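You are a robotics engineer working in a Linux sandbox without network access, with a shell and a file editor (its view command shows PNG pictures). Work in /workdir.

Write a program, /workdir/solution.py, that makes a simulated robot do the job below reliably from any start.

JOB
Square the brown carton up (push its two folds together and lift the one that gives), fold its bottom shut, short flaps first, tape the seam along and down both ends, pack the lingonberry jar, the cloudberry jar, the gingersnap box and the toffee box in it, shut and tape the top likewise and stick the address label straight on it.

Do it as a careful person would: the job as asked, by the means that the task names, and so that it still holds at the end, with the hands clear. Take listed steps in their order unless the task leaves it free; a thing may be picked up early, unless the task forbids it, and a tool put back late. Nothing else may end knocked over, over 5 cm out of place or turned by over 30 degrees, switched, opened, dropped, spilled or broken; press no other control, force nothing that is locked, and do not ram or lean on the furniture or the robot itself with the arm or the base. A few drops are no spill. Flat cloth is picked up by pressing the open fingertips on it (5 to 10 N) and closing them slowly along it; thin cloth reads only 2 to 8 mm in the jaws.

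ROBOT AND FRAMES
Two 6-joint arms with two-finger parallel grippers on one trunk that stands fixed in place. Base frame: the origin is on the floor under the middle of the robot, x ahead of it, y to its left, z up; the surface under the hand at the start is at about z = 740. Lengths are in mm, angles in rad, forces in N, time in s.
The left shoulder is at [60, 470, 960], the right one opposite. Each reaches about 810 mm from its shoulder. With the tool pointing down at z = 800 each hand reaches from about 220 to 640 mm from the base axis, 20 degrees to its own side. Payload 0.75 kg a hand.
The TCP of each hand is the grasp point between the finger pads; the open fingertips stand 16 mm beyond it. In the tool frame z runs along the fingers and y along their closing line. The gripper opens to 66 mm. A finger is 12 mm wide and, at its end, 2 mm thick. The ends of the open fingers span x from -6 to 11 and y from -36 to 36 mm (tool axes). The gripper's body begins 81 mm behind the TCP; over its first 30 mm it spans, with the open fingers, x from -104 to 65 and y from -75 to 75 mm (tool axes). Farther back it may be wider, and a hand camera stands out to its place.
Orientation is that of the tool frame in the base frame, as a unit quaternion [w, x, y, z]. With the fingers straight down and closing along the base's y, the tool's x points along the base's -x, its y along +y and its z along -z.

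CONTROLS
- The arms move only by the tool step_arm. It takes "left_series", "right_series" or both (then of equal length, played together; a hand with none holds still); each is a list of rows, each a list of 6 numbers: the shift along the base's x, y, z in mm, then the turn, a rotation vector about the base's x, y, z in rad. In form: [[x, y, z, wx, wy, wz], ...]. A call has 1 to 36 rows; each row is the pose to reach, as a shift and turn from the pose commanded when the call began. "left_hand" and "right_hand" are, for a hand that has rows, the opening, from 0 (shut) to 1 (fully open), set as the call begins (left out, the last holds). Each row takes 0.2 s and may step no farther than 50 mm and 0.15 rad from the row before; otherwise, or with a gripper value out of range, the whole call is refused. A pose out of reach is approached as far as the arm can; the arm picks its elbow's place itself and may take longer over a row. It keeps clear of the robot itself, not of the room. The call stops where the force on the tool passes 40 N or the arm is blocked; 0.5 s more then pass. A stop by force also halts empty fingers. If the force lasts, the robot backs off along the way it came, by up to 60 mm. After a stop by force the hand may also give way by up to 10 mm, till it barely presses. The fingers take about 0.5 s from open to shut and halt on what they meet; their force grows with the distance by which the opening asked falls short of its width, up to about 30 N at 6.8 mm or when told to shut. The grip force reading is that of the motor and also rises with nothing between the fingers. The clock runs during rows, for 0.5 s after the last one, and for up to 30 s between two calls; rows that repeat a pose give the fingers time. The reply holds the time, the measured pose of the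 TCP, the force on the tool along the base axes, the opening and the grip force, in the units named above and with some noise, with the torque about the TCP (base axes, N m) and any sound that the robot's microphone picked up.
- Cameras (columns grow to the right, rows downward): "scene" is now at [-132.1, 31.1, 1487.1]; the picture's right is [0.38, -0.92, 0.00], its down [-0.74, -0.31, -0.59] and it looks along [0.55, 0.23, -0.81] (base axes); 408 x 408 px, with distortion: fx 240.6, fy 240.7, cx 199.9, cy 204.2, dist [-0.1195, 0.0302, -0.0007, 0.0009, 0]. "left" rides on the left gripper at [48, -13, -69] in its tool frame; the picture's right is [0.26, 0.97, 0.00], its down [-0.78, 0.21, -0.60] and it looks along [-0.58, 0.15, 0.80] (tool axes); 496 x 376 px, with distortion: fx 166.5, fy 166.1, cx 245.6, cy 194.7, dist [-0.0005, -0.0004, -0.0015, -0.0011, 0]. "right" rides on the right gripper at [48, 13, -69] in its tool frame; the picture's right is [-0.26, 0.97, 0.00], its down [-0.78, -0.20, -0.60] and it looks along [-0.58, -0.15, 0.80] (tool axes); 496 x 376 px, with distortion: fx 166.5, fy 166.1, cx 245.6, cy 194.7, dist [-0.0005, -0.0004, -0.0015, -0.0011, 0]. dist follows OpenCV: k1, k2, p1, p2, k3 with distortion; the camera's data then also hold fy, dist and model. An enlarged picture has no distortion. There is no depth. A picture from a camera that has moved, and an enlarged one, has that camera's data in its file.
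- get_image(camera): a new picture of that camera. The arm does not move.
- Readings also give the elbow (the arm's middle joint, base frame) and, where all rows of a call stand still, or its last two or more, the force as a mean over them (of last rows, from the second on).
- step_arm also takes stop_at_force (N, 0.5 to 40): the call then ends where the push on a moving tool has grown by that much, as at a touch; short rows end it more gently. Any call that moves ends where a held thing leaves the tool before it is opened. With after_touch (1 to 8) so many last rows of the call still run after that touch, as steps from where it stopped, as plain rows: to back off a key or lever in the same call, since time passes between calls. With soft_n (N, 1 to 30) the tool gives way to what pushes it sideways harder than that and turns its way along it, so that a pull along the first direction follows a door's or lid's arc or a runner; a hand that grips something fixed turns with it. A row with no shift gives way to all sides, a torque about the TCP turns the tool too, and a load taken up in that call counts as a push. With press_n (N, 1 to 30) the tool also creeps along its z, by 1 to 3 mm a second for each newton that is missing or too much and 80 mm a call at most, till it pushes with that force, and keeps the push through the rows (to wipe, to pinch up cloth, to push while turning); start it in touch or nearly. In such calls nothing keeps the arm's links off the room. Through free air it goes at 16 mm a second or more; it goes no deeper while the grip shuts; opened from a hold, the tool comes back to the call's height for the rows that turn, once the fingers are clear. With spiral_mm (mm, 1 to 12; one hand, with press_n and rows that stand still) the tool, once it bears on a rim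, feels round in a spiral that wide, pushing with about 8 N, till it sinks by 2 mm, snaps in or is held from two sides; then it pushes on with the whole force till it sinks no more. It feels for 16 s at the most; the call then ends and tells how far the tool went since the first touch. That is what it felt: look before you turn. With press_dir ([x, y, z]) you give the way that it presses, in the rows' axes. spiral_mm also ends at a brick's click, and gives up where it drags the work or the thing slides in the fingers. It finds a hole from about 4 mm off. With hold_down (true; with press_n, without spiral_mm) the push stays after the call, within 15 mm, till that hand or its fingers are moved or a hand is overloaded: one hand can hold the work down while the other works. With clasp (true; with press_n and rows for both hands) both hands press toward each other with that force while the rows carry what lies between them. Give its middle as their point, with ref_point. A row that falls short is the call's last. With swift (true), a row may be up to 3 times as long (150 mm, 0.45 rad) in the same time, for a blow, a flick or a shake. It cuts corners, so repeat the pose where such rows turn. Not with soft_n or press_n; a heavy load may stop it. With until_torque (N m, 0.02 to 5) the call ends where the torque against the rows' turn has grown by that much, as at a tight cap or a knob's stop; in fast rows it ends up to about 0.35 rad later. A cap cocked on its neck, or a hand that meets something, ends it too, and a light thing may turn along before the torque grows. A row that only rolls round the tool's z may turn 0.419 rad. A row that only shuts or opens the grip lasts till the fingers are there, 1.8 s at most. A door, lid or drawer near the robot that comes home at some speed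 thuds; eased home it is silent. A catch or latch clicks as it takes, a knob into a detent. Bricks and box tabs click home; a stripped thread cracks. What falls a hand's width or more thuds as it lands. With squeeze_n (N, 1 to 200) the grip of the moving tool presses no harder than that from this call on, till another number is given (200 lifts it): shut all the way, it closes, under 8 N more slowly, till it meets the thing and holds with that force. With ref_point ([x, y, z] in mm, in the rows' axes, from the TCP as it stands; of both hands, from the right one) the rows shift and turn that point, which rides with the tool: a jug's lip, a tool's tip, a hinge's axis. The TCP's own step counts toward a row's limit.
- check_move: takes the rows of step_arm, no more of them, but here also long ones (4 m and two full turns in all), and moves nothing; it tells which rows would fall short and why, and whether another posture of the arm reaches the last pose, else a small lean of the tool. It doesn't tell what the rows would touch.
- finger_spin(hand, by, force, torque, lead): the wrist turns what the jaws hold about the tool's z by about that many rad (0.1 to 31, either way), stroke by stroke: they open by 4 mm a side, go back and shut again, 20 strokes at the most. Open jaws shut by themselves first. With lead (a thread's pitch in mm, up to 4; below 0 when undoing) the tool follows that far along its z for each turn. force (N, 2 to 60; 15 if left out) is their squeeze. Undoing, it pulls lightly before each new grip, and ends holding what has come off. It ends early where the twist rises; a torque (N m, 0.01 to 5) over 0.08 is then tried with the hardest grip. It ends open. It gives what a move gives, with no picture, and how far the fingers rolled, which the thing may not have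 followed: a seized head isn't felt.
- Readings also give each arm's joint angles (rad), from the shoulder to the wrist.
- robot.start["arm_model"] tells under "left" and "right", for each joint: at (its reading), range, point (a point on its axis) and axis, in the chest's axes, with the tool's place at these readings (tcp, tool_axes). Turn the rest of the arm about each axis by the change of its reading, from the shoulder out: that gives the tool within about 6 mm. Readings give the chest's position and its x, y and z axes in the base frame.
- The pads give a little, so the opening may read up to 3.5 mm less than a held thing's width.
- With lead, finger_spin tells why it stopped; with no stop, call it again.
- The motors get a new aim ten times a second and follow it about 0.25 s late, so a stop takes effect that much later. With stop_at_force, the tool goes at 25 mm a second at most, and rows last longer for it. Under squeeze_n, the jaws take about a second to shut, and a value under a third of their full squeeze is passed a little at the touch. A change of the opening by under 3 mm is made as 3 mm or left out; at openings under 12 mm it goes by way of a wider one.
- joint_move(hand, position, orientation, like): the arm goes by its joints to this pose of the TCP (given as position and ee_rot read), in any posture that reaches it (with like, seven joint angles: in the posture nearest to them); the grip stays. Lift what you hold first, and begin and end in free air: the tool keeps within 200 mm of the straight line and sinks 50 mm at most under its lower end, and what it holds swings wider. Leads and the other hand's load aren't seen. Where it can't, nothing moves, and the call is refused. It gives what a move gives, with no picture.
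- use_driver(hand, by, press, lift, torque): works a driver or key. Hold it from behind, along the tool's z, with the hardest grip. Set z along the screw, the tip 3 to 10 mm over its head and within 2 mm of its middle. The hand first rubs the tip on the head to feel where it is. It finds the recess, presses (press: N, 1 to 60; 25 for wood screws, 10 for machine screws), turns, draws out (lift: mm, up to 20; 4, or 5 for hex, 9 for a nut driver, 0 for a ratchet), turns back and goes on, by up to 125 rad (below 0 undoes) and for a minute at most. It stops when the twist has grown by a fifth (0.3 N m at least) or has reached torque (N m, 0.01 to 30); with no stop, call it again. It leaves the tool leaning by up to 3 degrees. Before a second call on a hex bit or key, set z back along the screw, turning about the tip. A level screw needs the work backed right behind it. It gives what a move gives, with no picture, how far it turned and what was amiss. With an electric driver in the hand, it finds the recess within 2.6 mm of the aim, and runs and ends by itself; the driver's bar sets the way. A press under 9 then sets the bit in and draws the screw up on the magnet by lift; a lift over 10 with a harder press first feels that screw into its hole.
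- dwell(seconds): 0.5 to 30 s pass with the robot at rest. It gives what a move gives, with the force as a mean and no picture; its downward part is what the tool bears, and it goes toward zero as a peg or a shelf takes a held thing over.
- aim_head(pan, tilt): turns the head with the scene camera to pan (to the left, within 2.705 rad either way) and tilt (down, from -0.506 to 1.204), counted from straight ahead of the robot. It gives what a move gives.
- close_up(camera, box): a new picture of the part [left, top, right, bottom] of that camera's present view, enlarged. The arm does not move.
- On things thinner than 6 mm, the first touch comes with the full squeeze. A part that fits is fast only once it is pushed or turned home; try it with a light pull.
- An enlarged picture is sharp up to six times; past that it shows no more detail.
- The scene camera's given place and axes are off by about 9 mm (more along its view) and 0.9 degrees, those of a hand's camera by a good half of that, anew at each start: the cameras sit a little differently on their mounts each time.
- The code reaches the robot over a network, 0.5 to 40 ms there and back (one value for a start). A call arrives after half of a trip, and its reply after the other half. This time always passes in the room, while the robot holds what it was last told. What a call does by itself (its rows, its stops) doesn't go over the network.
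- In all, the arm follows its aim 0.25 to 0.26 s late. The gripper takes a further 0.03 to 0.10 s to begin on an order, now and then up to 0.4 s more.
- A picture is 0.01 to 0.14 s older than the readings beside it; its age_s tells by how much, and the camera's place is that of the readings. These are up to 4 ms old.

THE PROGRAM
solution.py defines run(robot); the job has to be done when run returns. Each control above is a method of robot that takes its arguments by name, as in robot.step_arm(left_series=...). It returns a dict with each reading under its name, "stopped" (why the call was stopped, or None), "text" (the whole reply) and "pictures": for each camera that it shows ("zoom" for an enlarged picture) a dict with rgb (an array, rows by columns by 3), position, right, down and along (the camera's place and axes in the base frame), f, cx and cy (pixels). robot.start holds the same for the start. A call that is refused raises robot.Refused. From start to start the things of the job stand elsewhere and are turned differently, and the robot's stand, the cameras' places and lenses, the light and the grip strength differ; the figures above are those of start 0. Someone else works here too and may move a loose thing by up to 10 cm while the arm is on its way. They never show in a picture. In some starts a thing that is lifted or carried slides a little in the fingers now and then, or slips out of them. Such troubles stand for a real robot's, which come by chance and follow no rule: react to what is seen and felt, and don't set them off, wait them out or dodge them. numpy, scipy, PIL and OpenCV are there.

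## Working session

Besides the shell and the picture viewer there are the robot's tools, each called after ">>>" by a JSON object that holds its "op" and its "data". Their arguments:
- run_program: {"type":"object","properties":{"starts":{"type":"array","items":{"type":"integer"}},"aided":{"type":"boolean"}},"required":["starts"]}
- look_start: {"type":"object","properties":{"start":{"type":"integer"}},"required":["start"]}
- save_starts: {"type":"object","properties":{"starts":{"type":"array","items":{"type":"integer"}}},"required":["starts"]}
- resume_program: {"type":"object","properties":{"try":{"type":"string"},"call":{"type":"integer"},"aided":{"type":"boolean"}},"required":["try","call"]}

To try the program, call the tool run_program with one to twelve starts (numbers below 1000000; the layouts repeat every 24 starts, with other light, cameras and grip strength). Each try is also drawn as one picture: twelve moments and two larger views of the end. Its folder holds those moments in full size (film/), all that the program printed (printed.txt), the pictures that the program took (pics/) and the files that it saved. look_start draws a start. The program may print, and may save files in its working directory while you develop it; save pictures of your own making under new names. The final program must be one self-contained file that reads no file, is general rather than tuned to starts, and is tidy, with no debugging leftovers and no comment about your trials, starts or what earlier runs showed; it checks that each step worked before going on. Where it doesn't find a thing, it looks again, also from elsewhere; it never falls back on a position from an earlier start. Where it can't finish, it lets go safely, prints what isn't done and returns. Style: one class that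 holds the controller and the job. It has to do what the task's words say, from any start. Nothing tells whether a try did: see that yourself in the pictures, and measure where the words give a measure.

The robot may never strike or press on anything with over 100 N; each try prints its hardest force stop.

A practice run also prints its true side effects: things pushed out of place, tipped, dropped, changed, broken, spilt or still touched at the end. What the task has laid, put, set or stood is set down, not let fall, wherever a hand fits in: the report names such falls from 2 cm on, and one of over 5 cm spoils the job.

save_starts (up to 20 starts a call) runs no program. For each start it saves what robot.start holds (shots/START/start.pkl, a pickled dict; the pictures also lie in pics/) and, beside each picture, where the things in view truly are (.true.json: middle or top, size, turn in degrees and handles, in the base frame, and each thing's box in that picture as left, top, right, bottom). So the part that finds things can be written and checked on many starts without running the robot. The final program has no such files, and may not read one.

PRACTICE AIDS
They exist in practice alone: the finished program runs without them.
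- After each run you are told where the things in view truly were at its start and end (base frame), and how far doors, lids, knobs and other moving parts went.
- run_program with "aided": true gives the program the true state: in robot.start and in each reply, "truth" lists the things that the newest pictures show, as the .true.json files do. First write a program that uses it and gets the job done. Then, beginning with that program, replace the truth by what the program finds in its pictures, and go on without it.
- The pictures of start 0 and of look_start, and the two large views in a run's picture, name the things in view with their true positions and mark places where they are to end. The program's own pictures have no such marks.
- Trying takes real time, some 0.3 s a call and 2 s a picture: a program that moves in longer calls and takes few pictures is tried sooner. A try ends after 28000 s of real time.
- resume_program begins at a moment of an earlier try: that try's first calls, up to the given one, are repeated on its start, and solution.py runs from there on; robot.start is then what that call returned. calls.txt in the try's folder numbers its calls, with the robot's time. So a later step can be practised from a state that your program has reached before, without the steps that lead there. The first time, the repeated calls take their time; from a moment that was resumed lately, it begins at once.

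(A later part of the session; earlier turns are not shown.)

```bash
cd /workdir/dev; python3 final.py && python3 chk.py; cp ../solution.py final_v4.py; diff final_v3.py final_v4.py; grep -n -i "start [0-9]\|trial\|earlier run\|debug\|todo\|truth\|open(\|pickle" ../solution.py; head -22 ../solution.py; tail -5 ../solution.py; ls -d ../runs/*_start31[2-9] ../runs/*_start32[0-2] ../runs/*_start347 2>/dev/null
```

```text
2878 lines
['CartonPacker']
dups []
longest 168 prints 3
2218a2219
>         del self.tries['drag', None]        # before another try the carton is dragged back just as exactly
2845c2846
<                 if self.tries[key] > (8 if step == self.pack else 6):
---
>                 if self.tries[key] > (8 if step in (self.pack, self.square_up) else 6):
"""Square a carton up, tape its bottom, pack it, tape its top and label it, with a two-armed robot.

The program calibrates the arms and the cameras on the table's wood, and then, over and over, looks at the carton,
takes the step that it needs next and checks what came of it. Lengths are in mm. Joint angles and rotation vectors
are in rad, all other angles in degrees. A pose or frame is a pair (position, axes), and a box is (middle, axes, half size).
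"""
import collections
import contextlib
import itertools
import math

import cv2
import numpy as np
from scipy.optimize import least_squares
from scipy.spatial.transform import Rotation

HANDS = ('left', 'right')
SIDE = {'left': -1, 'right': 1}
OTHER = {'left': 'right', 'right': 'left'}
TABLE = 740.0
ITEMS = ('gingersnap box', 'toffee box', 'lingonberry jar', 'cloudberry jar')
UP = np.array([0.0, 0.0, 1.0])
        print('Not done: ' + ', '.join(self.undone()) + '.' if self.undone() else 'The carton is packed, taped and labelled.')


def run(robot):
    CartonPacker(robot).run()
```

>>> {"op": "run_program", "data": {"starts": [312,313,314,315,316,317,318,319,320,321,322,347]}}

```text
start 312: the program ran to its end; ended at 1349 s after 703 calls; force stops 1, the hardest at 40 N; side effects: none; picture: runs/143_start312/film.png
truly, at the start (base frame, mm): brown carton middle [310.0, -20.0, 742.0], turned -90.0 degrees; lingonberry jar middle [322.0, 435.0, 781.0], turned -98.0 degrees; brown carton inside top [265.0, -20.0, 813.0], turned -90.0 degrees; cloudberry jar middle [307.0, 326.0, 781.0], turned -98.0 degrees; gingersnap box middle [236.0, 447.0, 768.0], turned -98.0 degrees; toffee box middle [221.0, 338.0, 765.0], turned -98.0 degrees; address label middle [434.0, 280.0, 815.0], turned -90.0 degrees; blue tape gun middle [330.0, -360.0, 769.0], turned 5.0 degrees; preserve board middle [273.0, 386.0, 744.0], turned -98.0 degrees; label feeder middle [460.0, 280.0, 777.0], turned -90.0 degrees; yellow t-shirt middle [557.0, -569.0, 781.0], its own corners (two of the hem, then the upper outer ends) [[561.0, -633.0, 745.0], [561.0, -580.0, 745.0], [661.0, -548.0, 745.0], [482.0, -626.0, 745.0]], the middle of its top edge [569.0,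 -503.0, 746.0], 18% lying open; washing tub middle [570.0, -577.0, 775.0], turned 0.0 degrees; brown carton right top flap middle [392.0, -190.0, 744.0], turned to -0.0 degrees (shut 90.0, open 0.0); brown carton right wall middle [310.0, -190.0, 744.0], turned to 2.0 degrees (shut 90.0, open 0.0); brown carton back top flap middle [396.0, -160.0, 751.0], turned to 0.0 degrees (shut 90.0, open 0.0); brown carton back wall middle [310.0, -160.0, 751.0], turned to 178.0 degrees (shut 90.0, open 0.0)
truly, at the end (base frame, mm): brown carton middle [416.0, -93.0, 792.0], turned -56.0 degrees; lingonberry jar middle [343.0, -146.0, 776.0], turned -127.0 degrees; address label middle [334.0, -147.0, 845.0], turned -149.0 degrees; preserve board middle [276.0, 386.0, 744.0], turned -97.0 degrees; blue tape gun middle [346.0, -357.0, 769.0], turned 17.0 degrees; yellow t-shirt middle [557.0, -569.0, 781.0], its own corners (two of the hem, then the upper outer ends) [[561.0, -633.0, 745.0], [561.0, -580.0, 745.0], [661.0, -548.0, 745.0], [482.0, -626.0, 745.0]], the middle of its top edge [569.0, -503.0, 746.0], 18% lying open; label feeder middle [460.0, 280.0, 777.0], turned -90.0 degrees; brown carton right top flap middle [395.0, -192.0, 839.0], turned to 89.9 degrees (shut 90.0, open 0.0); washing tub middle [570.0, -577.0, 775.0], turned 0.0 degrees; brown carton right wall middle [417.0, -220.0, 792.0], turned to 87.2 degrees (shut 90.0, open 0.0); brown carton back top flap middle [331.0, -159.0, 843.0], turned to 90.2 degrees (shut 90.0, open 0.0)
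truly, parts that move: brown carton right top flap turns from 90 (shut) to 0 (open) degrees: -0 at the start, -0 to 136.1 on the way, 89.9 at the end; brown carton right wall turns from 90 (shut) to 0 (open) degrees: 2 at the start, 2 to 87.3 on the way, 87.2 at the end; brown carton back top flap turns from 90 (shut) to 0 (open) degrees: 0 at the start, -111.6 to 90.4 on the way, 90.2 at the end; brown carton back wall turns from 90 (shut) to 0 (open) degrees: 178 at the start, 45 to 178 on the way, 92.8 at the end; brown carton back bottom flap turns from 90 (shut) to 0 (open) degrees: 0 at the start, -1.6 to 90.5 on the way, 90 at the end; brown carton left wall turns from 90 (shut) to 0 (open) degrees: 2 at the start, 2 to 135 on the way, 87.2 at the end; brown carton front top flap turns from 90 (shut) to 0 (open) degrees: 0 at the start, -104.5 to 90.7 on the way, 90.2 at the end; brown carton left top flap turns from 90 (shut) to 0 (open) degrees: 0 at the start, 0 to 135.5 on the way, 89.9 at the end
The carton is packed, taped and labelled.

start 313: the program ran to its end; ended at 1222 s after 645 calls; force stops 0; side effects: none; picture: runs/143_start313/film.png
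truly, at the start (base frame, mm): brown carton middle [383.0, -115.0, 742.0], turned -77.0 degrees; lingonberry jar middle [315.0, 186.0, 781.0], turned 110.0 degrees; brown carton inside top [340.0, -125.0, 813.0], turned -77.0 degrees; cloudberry jar middle [277.0, 290.0, 781.0], turned 110.0 degrees; gingersnap box middle [397.0, 216.0, 768.0], turned 110.0 degrees; toffee box middle [359.0, 320.0, 765.0], turned 110.0 degrees; address label middle [506.0, 215.0, 815.0], turned -88.0 degrees; brown carton left wall middle [377.0, -86.0, 748.0], turned to 2.0 degrees (shut 90.0, open 0.0); brown carton left top flap middle [457.0, -67.0, 748.0], turned to 0.0 degrees (shut 90.0, open 0.0); brown carton front top flap middle [467.0, -95.0, 742.0], turned to 0.0 degrees (shut 90.0, open 0.0); brown carton back wall middle [415.0, -251.0, 751.0], turned to 178.0 degrees (shut 90.0, open 0.0); brown carton left bottom flap middle [296.0, -104.0, 748.0], turned to 0.0 degrees (shut 90.0, open 0.0); brown carton front bottom flap middle [299.0, -134.0, 742.0], turned to 0.0 degrees (shut 90.0, open 0.0); brown carton back top flap middle [499.0, -232.0, 751.0], turned to 0.0 degrees (shut 90.0, open 0.0); brown carton back bottom flap middle [331.0, -271.0, 751.0], turned to 0.0 degrees (shut 90.0, open 0.0); preserve board middle [336.0, 253.0, 744.0], turned 110.0 degrees
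truly, at the end (base frame, mm): brown carton middle [418.0, -76.0, 792.0], turned -55.0 degrees; cloudberry jar middle [334.0, -140.0, 776.0], turned -68.0 degrees; address label middle [332.0, -132.0, 845.0], turned -145.0 degrees; blue tape gun middle [392.0, -446.0, 769.0], turned 16.0 degrees; brown carton right top flap middle [398.0, -174.0, 839.0], turned to 89.9 degrees (shut 90.0, open 0.0); preserve board middle [336.0, 253.0, 744.0], turned 110.0 degrees; brown carton right wall middle [419.0, -202.0, 792.0], turned to 88.4 degrees (shut 90.0, open 0.0); brown carton back top flap middle [332.0, -142.0, 843.0], turned to 90.2 degrees (shut 90.0, open 0.0)
truly, parts that move: brown carton left wall turns from 90 (shut) to 0 (open) degrees: 2 at the start, 2 to 135.1 on the way, 88.4 at the end; brown carton left top flap turns from 90 (shut) to 0 (open) degrees: 0 at the start, 0 to 130.9 on the way, 89.9 at the end; brown carton front top flap turns from 90 (shut) to 0 (open) degrees: 0 at the start, -106.5 to 91 on the way, 90.2 at the end; brown carton back wall turns from 90 (shut) to 0 (open) degrees: 178 at the start, 45 to 178 on the way, 91.6 at the end; brown carton left bottom flap turns from 90 (shut) to 0 (open) degrees: 0 at the start, -3.3 to 151.6 on the way, 89.7 at the end; brown carton front bottom flap turns from 90 (shut) to 0 (open) degrees: 0 at the start, -1.8 to 90.4 on the way, 90 at the end; brown carton back top flap turns from 90 (shut) to 0 (open) degrees: 0 at the start, -112 to 90.5 on the way, 90.2 at the end; brown carton back bottom flap turns from 90 (shut) to 0 (open) degrees: 0 at the start, -1.5 to 90.5 on the way, 90 at the end
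The carton is packed, taped and labelled.

start 314: the program ran to its end; ended at 1143 s after 596 calls; force stops 0; side effects: none; picture: runs/143_start314/film.png
truly, at the start (base frame, mm): brown carton middle [416.0, -94.0, 742.0], turned -120.0 degrees; lingonberry jar middle [385.0, 278.0, 781.0], turned -94.0 degrees; brown carton inside top [377.0, -71.0, 813.0], turned -120.0 degrees; cloudberry jar middle [376.0, 168.0, 781.0], turned -94.0 degrees; gingersnap box middle [298.0, 285.0, 768.0], turned -94.0 degrees; toffee box middle [290.0, 175.0, 765.0], turned -94.0 degrees; address label middle [508.0, 156.0, 815.0], turned -106.0 degrees; brown carton left bottom flap middle [360.0, -26.0, 748.0], turned to 0.0 degrees (shut 90.0, open 0.0); brown carton front bottom flap middle [341.0, -50.0, 742.0], turned to 0.0 degrees (shut 90.0, open 0.0); brown carton left wall middle [431.0, -68.0, 748.0], turned to 2.0 degrees (shut 90.0, open 0.0); brown carton back bottom flap middle [270.0, -171.0, 751.0], turned to 0.0 degrees (shut 90.0, open 0.0); preserve board middle [339.0, 227.0, 744.0], turned -94.0 degrees; brown carton back wall middle [345.0, -215.0, 751.0], turned to 178.0 degrees (shut 90.0, open 0.0); brown carton left top flap middle [502.0, -110.0, 748.0], turned to 0.0 degrees (shut 90.0, open 0.0); brown carton front top flap middle [490.0, -138.0, 742.0], turned to 0.0 degrees (shut 90.0, open 0.0); brown carton back top flap middle [419.0, -258.0, 751.0], turned to 0.0 degrees (shut 90.0, open 0.0)
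truly, at the end (base frame, mm): brown carton middle [396.0, -92.0, 792.0], turned -55.0 degrees; lingonberry jar middle [310.0, -156.0, 776.0], turned -90.0 degrees; address label middle [312.0, -144.0, 845.0], turned -145.0 degrees; blue tape gun middle [411.0, -448.0, 769.0], turned 12.0 degrees; brown carton right top flap middle [375.0, -189.0, 839.0], turned to 90.0 degrees (shut 90.0, open 0.0); brown carton right wall middle [396.0, -218.0, 792.0], turned to 88.6 degrees (shut 90.0, open 0.0); brown carton back top flap middle [309.0, -156.0, 843.0], turned to 90.3 degrees (shut 90.0, open 0.0)
truly, parts that move: brown carton left bottom flap turns from 90 (shut) to 0 (open) degrees: 0 at the start, -3.3 to 149 on the way, 89.7 at the end; brown carton front bottom flap turns from 90 (shut) to 0 (open) degrees: 0 at the start, -0.3 to 90.5 on the way, 90 at the end; brown carton left wall turns from 90 (shut) to 0 (open) degrees: 2 at the start, 2 to 135.1 on the way, 88.6 at the end; brown carton back bottom flap turns from 90 (shut) to 0 (open) degrees: 0 at the start, -1.7 to 90.6 on the way, 90 at the end; brown carton back wall turns from 90 (shut) to 0 (open) degrees: 178 at the start, 45 to 178 on the way, 91.4 at the end; brown carton left top flap turns from 90 (shut) to 0 (open) degrees: 0 at the start, 0 to 134.6 on the way, 90 at the end; brown carton front top flap turns from 90 (shut) to 0 (open) degrees: 0 at the start, -105.8 to 91 on the way, 90.2 at the end; brown carton back top flap turns from 90 (shut) to 0 (open) degrees: 0 at the start, -111.6 to 90.5 on the way, 90.3 at the end
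The carton is packed, taped and labelled.

start 315: the program ran to its end; ended at 1293 s after 665 calls; force stops 0; side effects: none; picture: runs/143_start315/film.png
truly, at the start (base frame, mm): brown carton middle [407.0, -109.0, 742.0], turned -109.0 degrees; lingonberry jar middle [386.0, 222.0, 781.0], turned -89.0 degrees; brown carton inside top [365.0, -94.0, 813.0], turned -109.0 degrees; cloudberry jar middle [388.0, 112.0, 781.0], turned -89.0 degrees; gingersnap box middle [299.0, 220.0, 768.0], turned -89.0 degrees; toffee box middle [301.0, 110.0, 765.0], turned -89.0 degrees; address label middle [518.0, 107.0, 815.0], turned -86.0 degrees; brown carton left bottom flap middle [339.0, -54.0, 748.0], turned to 0.0 degrees (shut 90.0, open 0.0); brown carton front bottom flap middle [325.0, -81.0, 742.0], turned to 0.0 degrees (shut 90.0, open 0.0); preserve board middle [345.0, 166.0, 744.0], turned -89.0 degrees; brown carton left wall middle [417.0, -80.0, 748.0], turned to 2.0 degrees (shut 90.0, open 0.0); brown carton back bottom flap middle [280.0, -213.0, 751.0], turned to 0.0 degrees (shut 90.0, open 0.0); brown carton back wall middle [361.0, -241.0, 751.0], turned to 178.0 degrees (shut 90.0, open 0.0); brown carton left top flap middle [495.0, -107.0, 748.0], turned to 0.0 degrees (shut 90.0, open 0.0); label feeder middle [544.0, 108.0, 777.0], turned -86.0 degrees; brown carton front top flap middle [488.0, -137.0, 742.0], turned to 0.0 degrees (shut 90.0, open 0.0)
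truly, at the end (base frame, mm): brown carton middle [404.0, -88.0, 792.0], turned -51.0 degrees; lingonberry jar middle [330.0, -154.0, 776.0], turned -79.0 degrees; address label middle [321.0, -149.0, 845.0], turned -141.0 degrees; blue tape gun middle [439.0, -463.0, 769.0], turned 11.0 degrees; brown carton right top flap middle [390.0, -188.0, 839.0], turned to 89.9 degrees (shut 90.0, open 0.0); brown carton back top flap middle [323.0, -160.0, 843.0], turned to 90.2 degrees (shut 90.0, open 0.0); brown carton right wall middle [414.0, -214.0, 792.0], turned to 87.7 degrees (shut 90.0, open 0.0)
truly, parts that move: brown carton left bottom flap turns from 90 (shut) to 0 (open) degrees: 0 at the start, 0 to 153.8 on the way, 89.7 at the end; brown carton front bottom flap turns from 90 (shut) to 0 (open) degrees: 0 at the start, -1.9 to 90.6 on the way, 90 at the end; brown carton left wall turns from 90 (shut) to 0 (open) degrees: 2 at the start, 2 to 135.1 on the way, 87.7 at the end; brown carton back bottom flap turns from 90 (shut) to 0 (open) degrees: 0 at the start, -1.5 to 90.7 on the way, 90 at the end; brown carton back wall turns from 90 (shut) to 0 (open) degrees: 178 at the start, 45 to 178 on the way, 92.3 at the end; brown carton left top flap turns from 90 (shut) to 0 (open) degrees: 0 at the start, 0 to 129.7 on the way, 89.9 at the end; brown carton front top flap turns from 90 (shut) to 0 (open) degrees: 0 at the start, -101.6 to 90.8 on the way, 90.2 at the end; brown carton back top flap turns from 90 (shut) to 0 (open) degrees: 0 at the start, -111.1 to 90.4 on the way, 90.2 at the end
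Mishap: the gingersnap box has been moved.
Mishap: the gingersnap box has slipped out.
Mishap: the tape gun has slipped out.
The carton is packed, taped and labelled.

start 316: the program ran to its end; ended at 1348 s after 736 calls; force stops 2, the hardest at 40 N; side effects: none; picture: runs/143_start316/film.png
truly, at the start (base frame, mm): brown carton middle [468.0, 2.0, 742.0], turned -96.0 degrees; lingonberry jar middle [381.0, 371.0, 781.0], turned -86.0 degrees; brown carton inside top [423.0, 6.0, 813.0], turned -96.0 degrees; cloudberry jar middle [389.0, 261.0, 781.0], turned -86.0 degrees; gingersnap box middle [294.0, 364.0, 768.0], turned -86.0 degrees; toffee box middle [303.0, 255.0, 765.0], turned -86.0 degrees; address label middle [507.0, 249.0, 815.0], turned -78.0 degrees; brown carton front bottom flap middle [382.0, 11.0, 742.0], turned to 0.0 degrees (shut 90.0, open 0.0); brown carton left bottom flap middle [389.0, 41.0, 748.0], turned to 0.0 degrees (shut 90.0, open 0.0); brown carton back bottom flap middle [366.0, -128.0, 751.0], turned to 0.0 degrees (shut 90.0, open 0.0); brown carton left wall middle [471.0, 31.0, 748.0], turned to 2.0 degrees (shut 90.0, open 0.0); brown carton back wall middle [452.0, -138.0, 751.0], turned to 178.0 degrees (shut 90.0, open 0.0); brown carton left top flap middle [553.0, 22.0, 748.0], turned to 0.0 degrees (shut 90.0, open 0.0); brown carton front top flap middle [553.0, -8.0, 742.0], turned to 0.0 degrees (shut 90.0, open 0.0); brown carton back top flap middle [538.0, -147.0, 751.0], turned to 0.0 degrees (shut 90.0, open 0.0); preserve board middle [343.0, 313.0, 744.0], turned -86.0 degrees
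truly, at the end (base frame, mm): brown carton middle [393.0, -80.0, 792.0], turned -57.0 degrees; lingonberry jar middle [319.0, -132.0, 776.0], turned -96.0 degrees; address label middle [310.0, -132.0, 845.0], turned -147.0 degrees; blue tape gun middle [395.0, -350.0, 769.0], turned 23.0 degrees; preserve board middle [343.0, 313.0, 744.0], turned -86.0 degrees; brown carton right top flap middle [370.0, -178.0, 839.0], turned to 89.9 degrees (shut 90.0, open 0.0); brown carton right wall middle [390.0, -207.0, 792.0], turned to 87.3 degrees (shut 90.0, open 0.0)
truly, parts that move: brown carton front bottom flap turns from 90 (shut) to 0 (open) degrees: 0 at the start, -2.8 to 90.4 on the way, 90 at the end; brown carton left bottom flap turns from 90 (shut) to 0 (open) degrees: 0 at the start, 0 to 157.3 on the way, 89.7 at the end; brown carton back bottom flap turns from 90 (shut) to 0 (open) degrees: 0 at the start, -1.5 to 90.5 on the way, 90 at the end; brown carton left wall turns from 90 (shut) to 0 (open) degrees: 2 at the start, 2 to 135 on the way, 87.3 at the end; brown carton back wall turns from 90 (shut) to 0 (open) degrees: 178 at the start, 45 to 178 on the way, 92.7 at the end; brown carton left top flap turns from 90 (shut) to 0 (open) degrees: 0 at the start, 0 to 135.8 on the way, 89.9 at the end; brown carton front top flap turns from 90 (shut) to 0 (open) degrees: 0 at the start, -104.8 to 90.7 on the way, 90.2 at the end; brown carton back top flap turns from 90 (shut) to 0 (open) degrees: 0 at the start, -111.9 to 90.4 on the way, 90.2 at the end
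Mishap: the gingersnap box has been moved.
The carton is packed, taped and labelled.

start 317: the program ran to its end; ended at 1300 s after 707 calls; force stops 0; side effects: none; picture: runs/143_start317/film.png
truly, at the start (base frame, mm): brown carton middle [440.0, -160.0, 742.0], turned -99.0 degrees; lingonberry jar middle [428.0, 331.0, 781.0], turned -86.0 degrees; brown carton inside top [396.0, -153.0, 813.0], turned -99.0 degrees; cloudberry jar middle [436.0, 221.0, 781.0], turned -86.0 degrees; gingersnap box middle [342.0, 325.0, 768.0], turned -86.0 degrees; toffee box middle [349.0, 215.0, 765.0], turned -86.0 degrees; address label middle [534.0, 130.0, 815.0], turned -90.0 degrees; brown carton left bottom flap middle [363.0, -117.0, 748.0], turned to 0.0 degrees (shut 90.0, open 0.0); preserve board middle [390.0, 273.0, 744.0], turned -86.0 degrees; brown carton front bottom flap middle [355.0, -147.0, 742.0], turned to 0.0 degrees (shut 90.0, open 0.0); label feeder middle [560.0, 130.0, 777.0], turned -90.0 degrees; brown carton left wall middle [445.0, -130.0, 748.0], turned to 2.0 degrees (shut 90.0, open 0.0); brown carton back bottom flap middle [334.0, -285.0, 751.0], turned to 0.0 degrees (shut 90.0, open 0.0); brown carton back wall middle [419.0, -298.0, 751.0], turned to 178.0 degrees (shut 90.0, open 0.0); brown carton left top flap middle [526.0, -142.0, 748.0], turned to 0.0 degrees (shut 90.0, open 0.0); brown carton front top flap middle [526.0, -173.0, 742.0], turned to 0.0 degrees (shut 90.0, open 0.0)
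truly, at the end (base frame, mm): brown carton middle [382.0, -66.0, 792.0], turned -56.0 degrees; lingonberry jar middle [294.0, -129.0, 776.0], turned 23.0 degrees; address label middle [298.0, -119.0, 845.0], turned -146.0 degrees; blue tape gun middle [428.0, -508.0, 769.0], turned 5.0 degrees; preserve board middle [390.0, 273.0, 744.0], turned -86.0 degrees; brown carton right top flap middle [360.0, -163.0, 839.0], turned to 90.0 degrees (shut 90.0, open 0.0)
truly, parts that move: brown carton left bottom flap turns from 90 (shut) to 0 (open) degrees: 0 at the start, -2.3 to 147.6 on the way, 89.7 at the end; brown carton front bottom flap turns from 90 (shut) to 0 (open) degrees: 0 at the start, -1.7 to 90.5 on the way, 90 at the end; brown carton left wall turns from 90 (shut) to 0 (open) degrees: 2 at the start, 2 to 135.1 on the way, 88.4 at the end; brown carton back bottom flap turns from 90 (shut) to 0 (open) degrees: 0 at the start, -1.5 to 90.6 on the way, 90 at the end; brown carton back wall turns from 90 (shut) to 0 (open) degrees: 178 at the start, 45 to 178 on the way, 91.6 at the end; brown carton left top flap turns from 90 (shut) to 0 (open) degrees: 0 at the start, 0 to 132.5 on the way, 90 at the end; brown carton front top flap turns from 90 (shut) to 0 (open) degrees: 0 at the start, -102.5 to 91 on the way, 90.2 at the end; brown carton back top flap turns from 90 (shut) to 0 (open) degrees: 0 at the start, -113.4 to 90.5 on the way, 90.3 at the end
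Mishap: the lingonberry jar is no longer where it was seen.
The carton is packed, taped and labelled.

start 318: the program ran to its end; ended at 1257 s after 679 calls; force stops 0; side effects: none; picture: runs/143_start318/film.png
truly, at the start (base frame, mm): brown carton middle [388.0, -152.0, 742.0], turned -80.0 degrees; lingonberry jar middle [379.0, 193.0, 781.0], turned -87.0 degrees; brown carton inside top [344.0, -160.0, 813.0], turned -80.0 degrees; cloudberry jar middle [385.0, 83.0, 781.0], turned -87.0 degrees; gingersnap box middle [292.0, 188.0, 768.0], turned -87.0 degrees; toffee box middle [298.0, 78.0, 765.0], turned -87.0 degrees; address label middle [517.0, 141.0, 815.0], turned -111.0 degrees; brown carton left bottom flap middle [302.0, -137.0, 748.0], turned to 0.0 degrees (shut 90.0, open 0.0); brown carton left wall middle [383.0, -123.0, 748.0], turned to 2.0 degrees (shut 90.0, open 0.0); brown carton front bottom flap middle [303.0, -168.0, 742.0], turned to 0.0 degrees (shut 90.0, open 0.0); brown carton left top flap middle [464.0, -108.0, 748.0], turned to 0.0 degrees (shut 90.0, open 0.0); brown carton front top flap middle [473.0, -137.0, 742.0], turned to 0.0 degrees (shut 90.0, open 0.0); brown carton back bottom flap middle [328.0, -305.0, 751.0], turned to 0.0 degrees (shut 90.0, open 0.0); brown carton back wall middle [413.0, -290.0, 751.0], turned to 178.0 degrees (shut 90.0, open 0.0); preserve board middle [340.0, 136.0, 744.0], turned -87.0 degrees; brown carton back top flap middle [498.0, -274.0, 751.0], turned to 0.0 degrees (shut 90.0, open 0.0)
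truly, at the end (base frame, mm): brown carton middle [410.0, -89.0, 792.0], turned -51.0 degrees; lingonberry jar middle [339.0, -148.0, 776.0], turned -48.0 degrees; address label middle [337.0, -146.0, 845.0], turned -143.0 degrees; blue tape gun middle [451.0, -546.0, 769.0], turned 10.0 degrees; brown carton right top flap middle [396.0, -189.0, 839.0], turned to 89.9 degrees (shut 90.0, open 0.0); brown carton back top flap middle [329.0, -161.0, 843.0], turned to 90.3 degrees (shut 90.0, open 0.0); brown carton right wall middle [419.0, -216.0, 792.0], turned to 87.7 degrees (shut 90.0, open 0.0); brown carton back wall middle [301.0, -183.0, 792.0], turned to 92.3 degrees (shut 90.0, open 0.0)
truly, parts that move: brown carton left bottom flap turns from 90 (shut) to 0 (open) degrees: 0 at the start, -2.4 to 152.1 on the way, 89.7 at the end; brown carton left wall turns from 90 (shut) to 0 (open) degrees: 2 at the start, 2 to 135.1 on the way, 87.7 at the end; brown carton front bottom flap turns from 90 (shut) to 0 (open) degrees: 0 at the start, -0.3 to 90.5 on the way, 90 at the end; brown carton left top flap turns from 90 (shut) to 0 (open) degrees: 0 at the start, 0 to 133.9 on the way, 89.9 at the end; brown carton front top flap turns from 90 (shut) to 0 (open) degrees: 0 at the start, -105.1 to 90.8 on the way, 90.2 at the end; brown carton back bottom flap turns from 90 (shut) to 0 (open) degrees: 0 at the start, -2 to 90.6 on the way, 90 at the end; brown carton back wall turns from 90 (shut) to 0 (open) degrees: 178 at the start, 45 to 178 on the way, 92.3 at the end; brown carton back top flap turns from 90 (shut) to 0 (open) degrees: 0 at the start, -112.8 to 90.4 on the way, 90.3 at the end
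The carton is packed, taped and labelled.

start 319: the program ran to its end; ended at 1126 s after 556 calls; force stops 1, the hardest at 40 N; side effects: none; picture: runs/143_start319/film.png
truly, at the start (base frame, mm): brown carton middle [352.0, -208.0, 742.0], turned -103.0 degrees; lingonberry jar middle [360.0, 133.0, 781.0], turned -94.0 degrees; brown carton inside top [309.0, -198.0, 813.0], turned -103.0 degrees; cloudberry jar middle [352.0, 23.0, 781.0], turned -94.0 degrees; gingersnap box middle [273.0, 139.0, 768.0], turned -94.0 degrees; toffee box middle [265.0, 29.0, 765.0], turned -94.0 degrees; address label middle [467.0, 62.0, 815.0], turned -88.0 degrees; preserve board middle [314.0, 81.0, 744.0], turned -94.0 degrees; label feeder middle [493.0, 63.0, 777.0], turned -88.0 degrees; brown carton left wall middle [359.0, -179.0, 748.0], turned to 2.0 degrees (shut 90.0, open 0.0); brown carton back wall middle [322.0, -344.0, 751.0], turned to 178.0 degrees (shut 90.0, open 0.0); brown carton left bottom flap middle [278.0, -161.0, 748.0], turned to 0.0 degrees (shut 90.0, open 0.0); brown carton left top flap middle [439.0, -196.0, 748.0], turned to 0.0 degrees (shut 90.0, open 0.0); brown carton front bottom flap middle [268.0, -189.0, 742.0], turned to 0.0 degrees (shut 90.0, open 0.0); brown carton front top flap middle [437.0, -227.0, 742.0], turned to 0.0 degrees (shut 90.0, open 0.0); brown carton back bottom flap middle [238.0, -326.0, 751.0], turned to 0.0 degrees (shut 90.0, open 0.0)
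truly, at the end (base frame, mm): brown carton middle [413.0, -105.0, 792.0], turned -56.0 degrees; lingonberry jar middle [331.0, -165.0, 776.0], turned -47.0 degrees; address label middle [334.0, -161.0, 845.0], turned -146.0 degrees; blue tape gun middle [376.0, -582.0, 769.0], turned 8.0 degrees; brown carton right top flap middle [391.0, -204.0, 839.0], turned to 90.0 degrees (shut 90.0, open 0.0); brown carton back top flap middle [327.0, -171.0, 843.0], turned to 90.3 degrees (shut 90.0, open 0.0); brown carton right wall middle [412.0, -233.0, 792.0], turned to 87.2 degrees (shut 90.0, open 0.0); brown carton back wall middle [297.0, -191.0, 792.0], turned to 92.7 degrees (shut 90.0, open 0.0)
truly, parts that move: brown carton left wall turns from 90 (shut) to 0 (open) degrees: 2 at the start, 2 to 135 on the way, 87.2 at the end; brown carton back wall turns from 90 (shut) to 0 (open) degrees: 178 at the start, 45 to 178 on the way, 92.7 at the end; brown carton left bottom flap turns from 90 (shut) to 0 (open) degrees: 0 at the start, 0 to 154.5 on the way, 89.7 at the end; brown carton left top flap turns from 90 (shut) to 0 (open) degrees: 0 at the start, -0.1 to 136 on the way, 90 at the end; brown carton front bottom flap turns from 90 (shut) to 0 (open) degrees: 0 at the start, -1.5 to 90.4 on the way, 90 at the end; brown carton front top flap turns from 90 (shut) to 0 (open) degrees: 0 at the start, -113.4 to 90.7 on the way, 90.2 at the end; brown carton back bottom flap turns from 90 (shut) to 0 (open) degrees: 0 at the start, -1.5 to 90.5 on the way, 90 at the end; brown carton back top flap turns from 90 (shut) to 0 (open) degrees: 0 at the start, -112.1 to 90.4 on the way, 90.3 at the end
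The carton is packed, taped and labelled.

start 320: the program ran to its end; ended at 1178 s after 638 calls; force stops 0; side effects: none; picture: runs/143_start320/film.png
truly, at the start (base frame, mm): brown carton middle [442.0, -133.0, 742.0], turned -89.0 degrees; lingonberry jar middle [321.0, 153.0, 781.0], turned 87.0 degrees; brown carton inside top [398.0, -134.0, 813.0], turned -89.0 degrees; cloudberry jar middle [327.0, 263.0, 781.0], turned 87.0 degrees; gingersnap box middle [408.0, 148.0, 768.0], turned 87.0 degrees; toffee box middle [414.0, 258.0, 765.0], turned 87.0 degrees; address label middle [518.0, 76.0, 815.0], turned -84.0 degrees; preserve board middle [366.0, 206.0, 744.0], turned 87.0 degrees; brown carton left bottom flap middle [360.0, -105.0, 748.0], turned to 0.0 degrees (shut 90.0, open 0.0); brown carton front bottom flap middle [356.0, -135.0, 742.0], turned to 0.0 degrees (shut 90.0, open 0.0); label feeder middle [544.0, 79.0, 777.0], turned -84.0 degrees; brown carton left wall middle [442.0, -103.0, 748.0], turned to 2.0 degrees (shut 90.0, open 0.0); brown carton back bottom flap middle [359.0, -275.0, 751.0], turned to 0.0 degrees (shut 90.0, open 0.0); brown carton left top flap middle [524.0, -102.0, 748.0], turned to 0.0 degrees (shut 90.0, open 0.0); brown carton back wall middle [445.0, -273.0, 751.0], turned to 178.0 degrees (shut 90.0, open 0.0); brown carton front top flap middle [529.0, -132.0, 742.0], turned to 0.0 degrees (shut 90.0, open 0.0)
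truly, at the end (base frame, mm): brown carton middle [400.0, -95.0, 792.0], turned -57.0 degrees; cloudberry jar middle [327.0, -151.0, 776.0], turned 90.0 degrees; address label middle [315.0, -148.0, 845.0], turned -147.0 degrees; blue tape gun middle [425.0, -538.0, 769.0], turned 1.0 degrees; brown carton right top flap middle [377.0, -194.0, 839.0], turned to 90.0 degrees (shut 90.0, open 0.0); brown carton right wall middle [398.0, -223.0, 792.0], turned to 87.2 degrees (shut 90.0, open 0.0); brown carton back top flap middle [313.0, -160.0, 843.0], turned to 90.3 degrees (shut 90.0, open 0.0)
truly, parts that move: brown carton left bottom flap turns from 90 (shut) to 0 (open) degrees: 0 at the start, -2.4 to 155.1 on the way, 89.7 at the end; brown carton front bottom flap turns from 90 (shut) to 0 (open) degrees: 0 at the start, -0.3 to 90.5 on the way, 90 at the end; brown carton left wall turns from 90 (shut) to 0 (open) degrees: 2 at the start, 2 to 135 on the way, 87.2 at the end; brown carton back bottom flap turns from 90 (shut) to 0 (open) degrees: 0 at the start, -1.6 to 90.6 on the way, 90 at the end; brown carton left top flap turns from 90 (shut) to 0 (open) degrees: 0 at the start, 0 to 133.1 on the way, 90 at the end; brown carton back wall turns from 90 (shut) to 0 (open) degrees: 178 at the start, 45 to 178 on the way, 92.8 at the end; brown carton front top flap turns from 90 (shut) to 0 (open) degrees: 0 at the start, -107.8 to 90.7 on the way, 90.3 at the end; brown carton back top flap turns from 90 (shut) to 0 (open) degrees: 0 at the start, -111.5 to 90.3 on the way, 90.3 at the end
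Mishap: the toffee box is no longer where it was seen.
Mishap: the cloudberry jar has slipped out.
The carton is packed, taped and labelled.

start 321: the program ran to its end; ended at 1211 s after 636 calls; force stops 0; side effects: none; picture: runs/143_start321/film.png
truly, at the start (base frame, mm): brown carton middle [360.0, -170.0, 742.0], turned -90.0 degrees; lingonberry jar middle [289.0, 81.0, 781.0], turned 88.0 degrees; brown carton inside top [315.0, -170.0, 813.0], turned -90.0 degrees; cloudberry jar middle [293.0, 191.0, 781.0], turned 88.0 degrees; gingersnap box middle [376.0, 78.0, 768.0], turned 88.0 degrees; toffee box middle [380.0, 188.0, 765.0], turned 88.0 degrees; address label middle [484.0, 130.0, 815.0], turned -90.0 degrees; preserve board middle [333.0, 135.0, 744.0], turned 88.0 degrees; brown carton left wall middle [360.0, -140.0, 748.0], turned to 2.0 degrees (shut 90.0, open 0.0); brown carton back wall middle [360.0, -310.0, 751.0], turned to 178.0 degrees (shut 90.0, open 0.0); label feeder middle [510.0, 130.0, 777.0], turned -90.0 degrees; brown carton left top flap middle [442.0, -140.0, 748.0], turned to 0.0 degrees (shut 90.0, open 0.0); brown carton left bottom flap middle [278.0, -140.0, 748.0], turned to 0.0 degrees (shut 90.0, open 0.0); brown carton front top flap middle [446.0, -170.0, 742.0], turned to 0.0 degrees (shut 90.0, open 0.0); brown carton front bottom flap middle [274.0, -170.0, 742.0], turned to 0.0 degrees (shut 90.0, open 0.0); brown carton back top flap middle [446.0, -310.0, 751.0], turned to 0.0 degrees (shut 90.0, open 0.0)
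truly, at the end (base frame, mm): brown carton middle [416.0, -87.0, 792.0], turned -54.0 degrees; lingonberry jar middle [339.0, -150.0, 776.0], turned 146.0 degrees; address label middle [336.0, -140.0, 845.0], turned -143.0 degrees; blue tape gun middle [377.0, -508.0, 769.0], turned 5.0 degrees; brown carton right top flap middle [398.0, -186.0, 839.0], turned to 89.9 degrees (shut 90.0, open 0.0); brown carton back top flap middle [333.0, -156.0, 843.0], turned to 90.2 degrees (shut 90.0, open 0.0); brown carton right wall middle [421.0, -214.0, 792.0], turned to 87.2 degrees (shut 90.0, open 0.0)
truly, parts that move: brown carton left wall turns from 90 (shut) to 0 (open) degrees: 2 at the start, 2 to 135.1 on the way, 87.2 at the end; brown carton back wall turns from 90 (shut) to 0 (open) degrees: 178 at the start, 45 to 178 on the way, 92.8 at the end; brown carton left top flap turns from 90 (shut) to 0 (open) degrees: 0 at the start, 0 to 132 on the way, 89.9 at the end; brown carton left bottom flap turns from 90 (shut) to 0 (open) degrees: 0 at the start, -1.4 to 155.9 on the way, 89.7 at the end; brown carton front top flap turns from 90 (shut) to 0 (open) degrees: 0 at the start, -102.8 to 90.7 on the way, 90.2 at the end; brown carton front bottom flap turns from 90 (shut) to 0 (open) degrees: 0 at the start, -1.5 to 90.4 on the way, 90 at the end; brown carton back top flap turns from 90 (shut) to 0 (open) degrees: 0 at the start, -114.2 to 90.4 on the way, 90.2 at the end; brown carton back bottom flap turns from 90 (shut) to 0 (open) degrees: 0 at the start, -1.8 to 90.4 on the way, 90 at the end
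The carton is packed, taped and labelled.

start 322: the program ran to its end; ended at 1150 s after 598 calls; force stops 0; side effects: none; picture: runs/143_start322/film.png
truly, at the start (base frame, mm): brown carton middle [390.0, -224.0, 742.0], turned -64.0 degrees; lingonberry jar middle [351.0, 146.0, 781.0], turned -93.0 degrees; brown carton inside top [350.0, -244.0, 813.0], turned -64.0 degrees; cloudberry jar middle [346.0, 37.0, 781.0], turned -93.0 degrees; gingersnap box middle [264.0, 150.0, 768.0], turned -93.0 degrees; toffee box middle [259.0, 40.0, 765.0], turned -93.0 degrees; address label middle [458.0, 92.0, 815.0], turned -87.0 degrees; brown carton back wall middle [452.0, -349.0, 751.0], turned to 178.0 degrees (shut 90.0, open 0.0); brown carton back top flap middle [529.0, -311.0, 751.0], turned to 0.0 degrees (shut 90.0, open 0.0); brown carton back bottom flap middle [374.0, -388.0, 751.0], turned to 0.0 degrees (shut 90.0, open 0.0); label feeder middle [484.0, 93.0, 777.0], turned -87.0 degrees; preserve board middle [306.0, 93.0, 744.0], turned -93.0 degrees; brown carton left wall middle [376.0, -197.0, 748.0], turned to 2.0 degrees (shut 90.0, open 0.0); brown carton front top flap middle [467.0, -186.0, 742.0], turned to 0.0 degrees (shut 90.0, open 0.0); brown carton front bottom flap middle [312.0, -262.0, 742.0], turned to 0.0 degrees (shut 90.0, open 0.0); brown carton left top flap middle [450.0, -161.0, 748.0], turned to 0.0 degrees (shut 90.0, open 0.0)
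truly, at the end (base frame, mm): brown carton middle [410.0, -105.0, 792.0], turned -57.0 degrees; lingonberry jar middle [327.0, -163.0, 776.0], turned -43.0 degrees; address label middle [324.0, -158.0, 845.0], turned -146.0 degrees; blue tape gun middle [426.0, -594.0, 769.0], turned 4.0 degrees; brown carton right top flap middle [386.0, -203.0, 839.0], turned to 90.0 degrees (shut 90.0, open 0.0); brown carton right wall middle [407.0, -232.0, 792.0], turned to 87.3 degrees (shut 90.0, open 0.0); brown carton back top flap middle [323.0, -169.0, 843.0], turned to 90.3 degrees (shut 90.0, open 0.0); brown carton back wall middle [293.0, -188.0, 792.0], turned to 92.7 degrees (shut 90.0, open 0.0)
truly, parts that move: brown carton back wall turns from 90 (shut) to 0 (open) degrees: 178 at the start, 45 to 178 on the way, 92.7 at the end; brown carton back top flap turns from 90 (shut) to 0 (open) degrees: 0 at the start, -115.5 to 90.4 on the way, 90.3 at the end; brown carton back bottom flap turns from 90 (shut) to 0 (open) degrees: 0 at the start, -1.4 to 90.5 on the way, 90 at the end; brown carton left wall turns from 90 (shut) to 0 (open) degrees: 2 at the start, 2 to 135.1 on the way, 87.3 at the end; brown carton front top flap turns from 90 (shut) to 0 (open) degrees: 0 at the start, -98.7 to 90.7 on the way, 90.2 at the end; brown carton front bottom flap turns from 90 (shut) to 0 (open) degrees: 0 at the start, -0.5 to 90.4 on the way, 90 at the end; brown carton left top flap turns from 90 (shut) to 0 (open) degrees: 0 at the start, 0 to 128.6 on the way, 90 at the end; brown carton left bottom flap turns from 90 (shut) to 0 (open) degrees: 0 at the start, 0 to 145.5 on the way, 89.7 at the end
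The carton is packed, taped and labelled.

start 347: the program ran to its end; ended at 1413 s after 726 calls; force stops 0; side effects: none; picture: runs/143_start347/film.png
truly, at the start (base frame, mm): brown carton middle [335.0, -137.0, 742.0], turned -113.0 degrees; lingonberry jar middle [312.0, 190.0, 781.0], turned -89.0 degrees; brown carton inside top [294.0, -120.0, 813.0], turned -113.0 degrees; cloudberry jar middle [314.0, 80.0, 781.0], turned -89.0 degrees; gingersnap box middle [225.0, 189.0, 768.0], turned -89.0 degrees; toffee box middle [227.0, 79.0, 765.0], turned -89.0 degrees; address label middle [426.0, 140.0, 815.0], turned -93.0 degrees; label feeder middle [452.0, 139.0, 777.0], turned -93.0 degrees; preserve board middle [271.0, 134.0, 744.0], turned -89.0 degrees; brown carton left wall middle [347.0, -109.0, 748.0], turned to 2.0 degrees (shut 90.0, open 0.0); brown carton left bottom flap middle [271.0, -77.0, 748.0], turned to 0.0 degrees (shut 90.0, open 0.0); brown carton left top flap middle [422.0, -141.0, 748.0], turned to 0.0 degrees (shut 90.0, open 0.0); brown carton front bottom flap middle [255.0, -103.0, 742.0], turned to 0.0 degrees (shut 90.0, open 0.0); brown carton front top flap middle [414.0, -171.0, 742.0], turned to 0.0 degrees (shut 90.0, open 0.0); brown carton back wall middle [280.0, -266.0, 751.0], turned to 178.0 degrees (shut 90.0, open 0.0); brown carton back bottom flap middle [201.0, -232.0, 751.0], turned to 0.0 degrees (shut 90.0, open 0.0)
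truly, at the end (base frame, mm): brown carton middle [407.0, -97.0, 792.0], turned -55.0 degrees; lingonberry jar middle [325.0, -158.0, 776.0], turned -66.0 degrees; address label middle [327.0, -154.0, 845.0], turned -147.0 degrees; blue tape gun middle [376.0, -433.0, 769.0], turned 11.0 degrees; brown carton right top flap middle [386.0, -195.0, 839.0], turned to 89.9 degrees (shut 90.0, open 0.0); yellow t-shirt middle [557.0, -669.0, 781.0], its own corners (two of the hem, then the upper outer ends) [[561.0, -733.0, 745.0], [561.0, -680.0, 745.0], [661.0, -648.0, 745.0], [482.0, -726.0, 745.0]], the middle of its top edge [569.0, -603.0, 746.0], 18% lying open; brown carton right wall middle [408.0, -224.0, 792.0], turned to 87.2 degrees (shut 90.0, open 0.0); brown carton back top flap middle [322.0, -163.0, 843.0], turned to 90.2 degrees (shut 90.0, open 0.0); brown carton back wall middle [293.0, -184.0, 792.0], turned to 92.8 degrees (shut 90.0, open 0.0)
truly, parts that move: brown carton left wall turns from 90 (shut) to 0 (open) degrees: 2 at the start, 2 to 135.1 on the way, 87.2 at the end; brown carton left bottom flap turns from 90 (shut) to 0 (open) degrees: 0 at the start, -4 to 152.2 on the way, 89.7 at the end; brown carton left top flap turns from 90 (shut) to 0 (open) degrees: 0 at the start, -3.2 to 132.4 on the way, 89.9 at the end; brown carton front bottom flap turns from 90 (shut) to 0 (open) degrees: 0 at the start, -5.7 to 90.4 on the way, 90 at the end; brown carton front top flap turns from 90 (shut) to 0 (open) degrees: 0 at the start, -103.1 to 90.7 on the way, 90.2 at the end; brown carton back wall turns from 90 (shut) to 0 (open) degrees: 178 at the start, 45 to 178 on the way, 92.8 at the end; brown carton back bottom flap turns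 from 90 (shut) to 0 (open) degrees: 0 at the start, -1.8 to 90.4 on the way, 90 at the end; brown carton back top flap turns from 90 (shut) to 0 (open) degrees: 0 at the start, -113.5 to 90.5 on the way, 90.2 at the end
The carton is packed, taped and labelled.
```

```bash
cd /workdir; cmp solution.py dev/final_v4.py && cmp solution.py runs/143_start312/solution.py && echo "solution.py is the program that was run"; rm -f pics/m.png pics/m2.png; python3 dev/verify.py 143 end,in && mv pics/m.png pics/m2.png; python3 dev/verify.py 143 bot,top >/dev/null; ls -l pics/m.png pics/m2.png
```

```text
solution.py is the program that was run
312 ['293_right.png'] ['705_right.png'] 589_right.png
313 ['272_right.png'] ['648_right.png'] 536_right.png
314 ['270_right.png'] ['599_right.png'] 483_right.png
315 ['260_right.png'] ['634_right.png'] 515_right.png
316 ['347_right.png'] ['739_right.png'] 629_right.png
317 ['256_right.png'] ['706_right.png'] 593_right.png
318 ['363_right.png'] ['676_right.png'] 562_right.png
319 ['243_right.png'] ['545_right.png'] 434_right.png
320 ['267_right.png'] ['638_right.png'] 525_right.png
321 ['297_right.png'] ['636_right.png'] 523_right.png
322 ['309_right.png'] ['599_right.png'] 486_right.png
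347 ['295_right.png', '382_right.png'] ['720_right.png'] 608_right.png
-rw-r--r-- 1 agent agent 2472633 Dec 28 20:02 pics/m.png
-rw-r--r-- 1 agent agent 2744214 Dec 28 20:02 pics/m2.png
```

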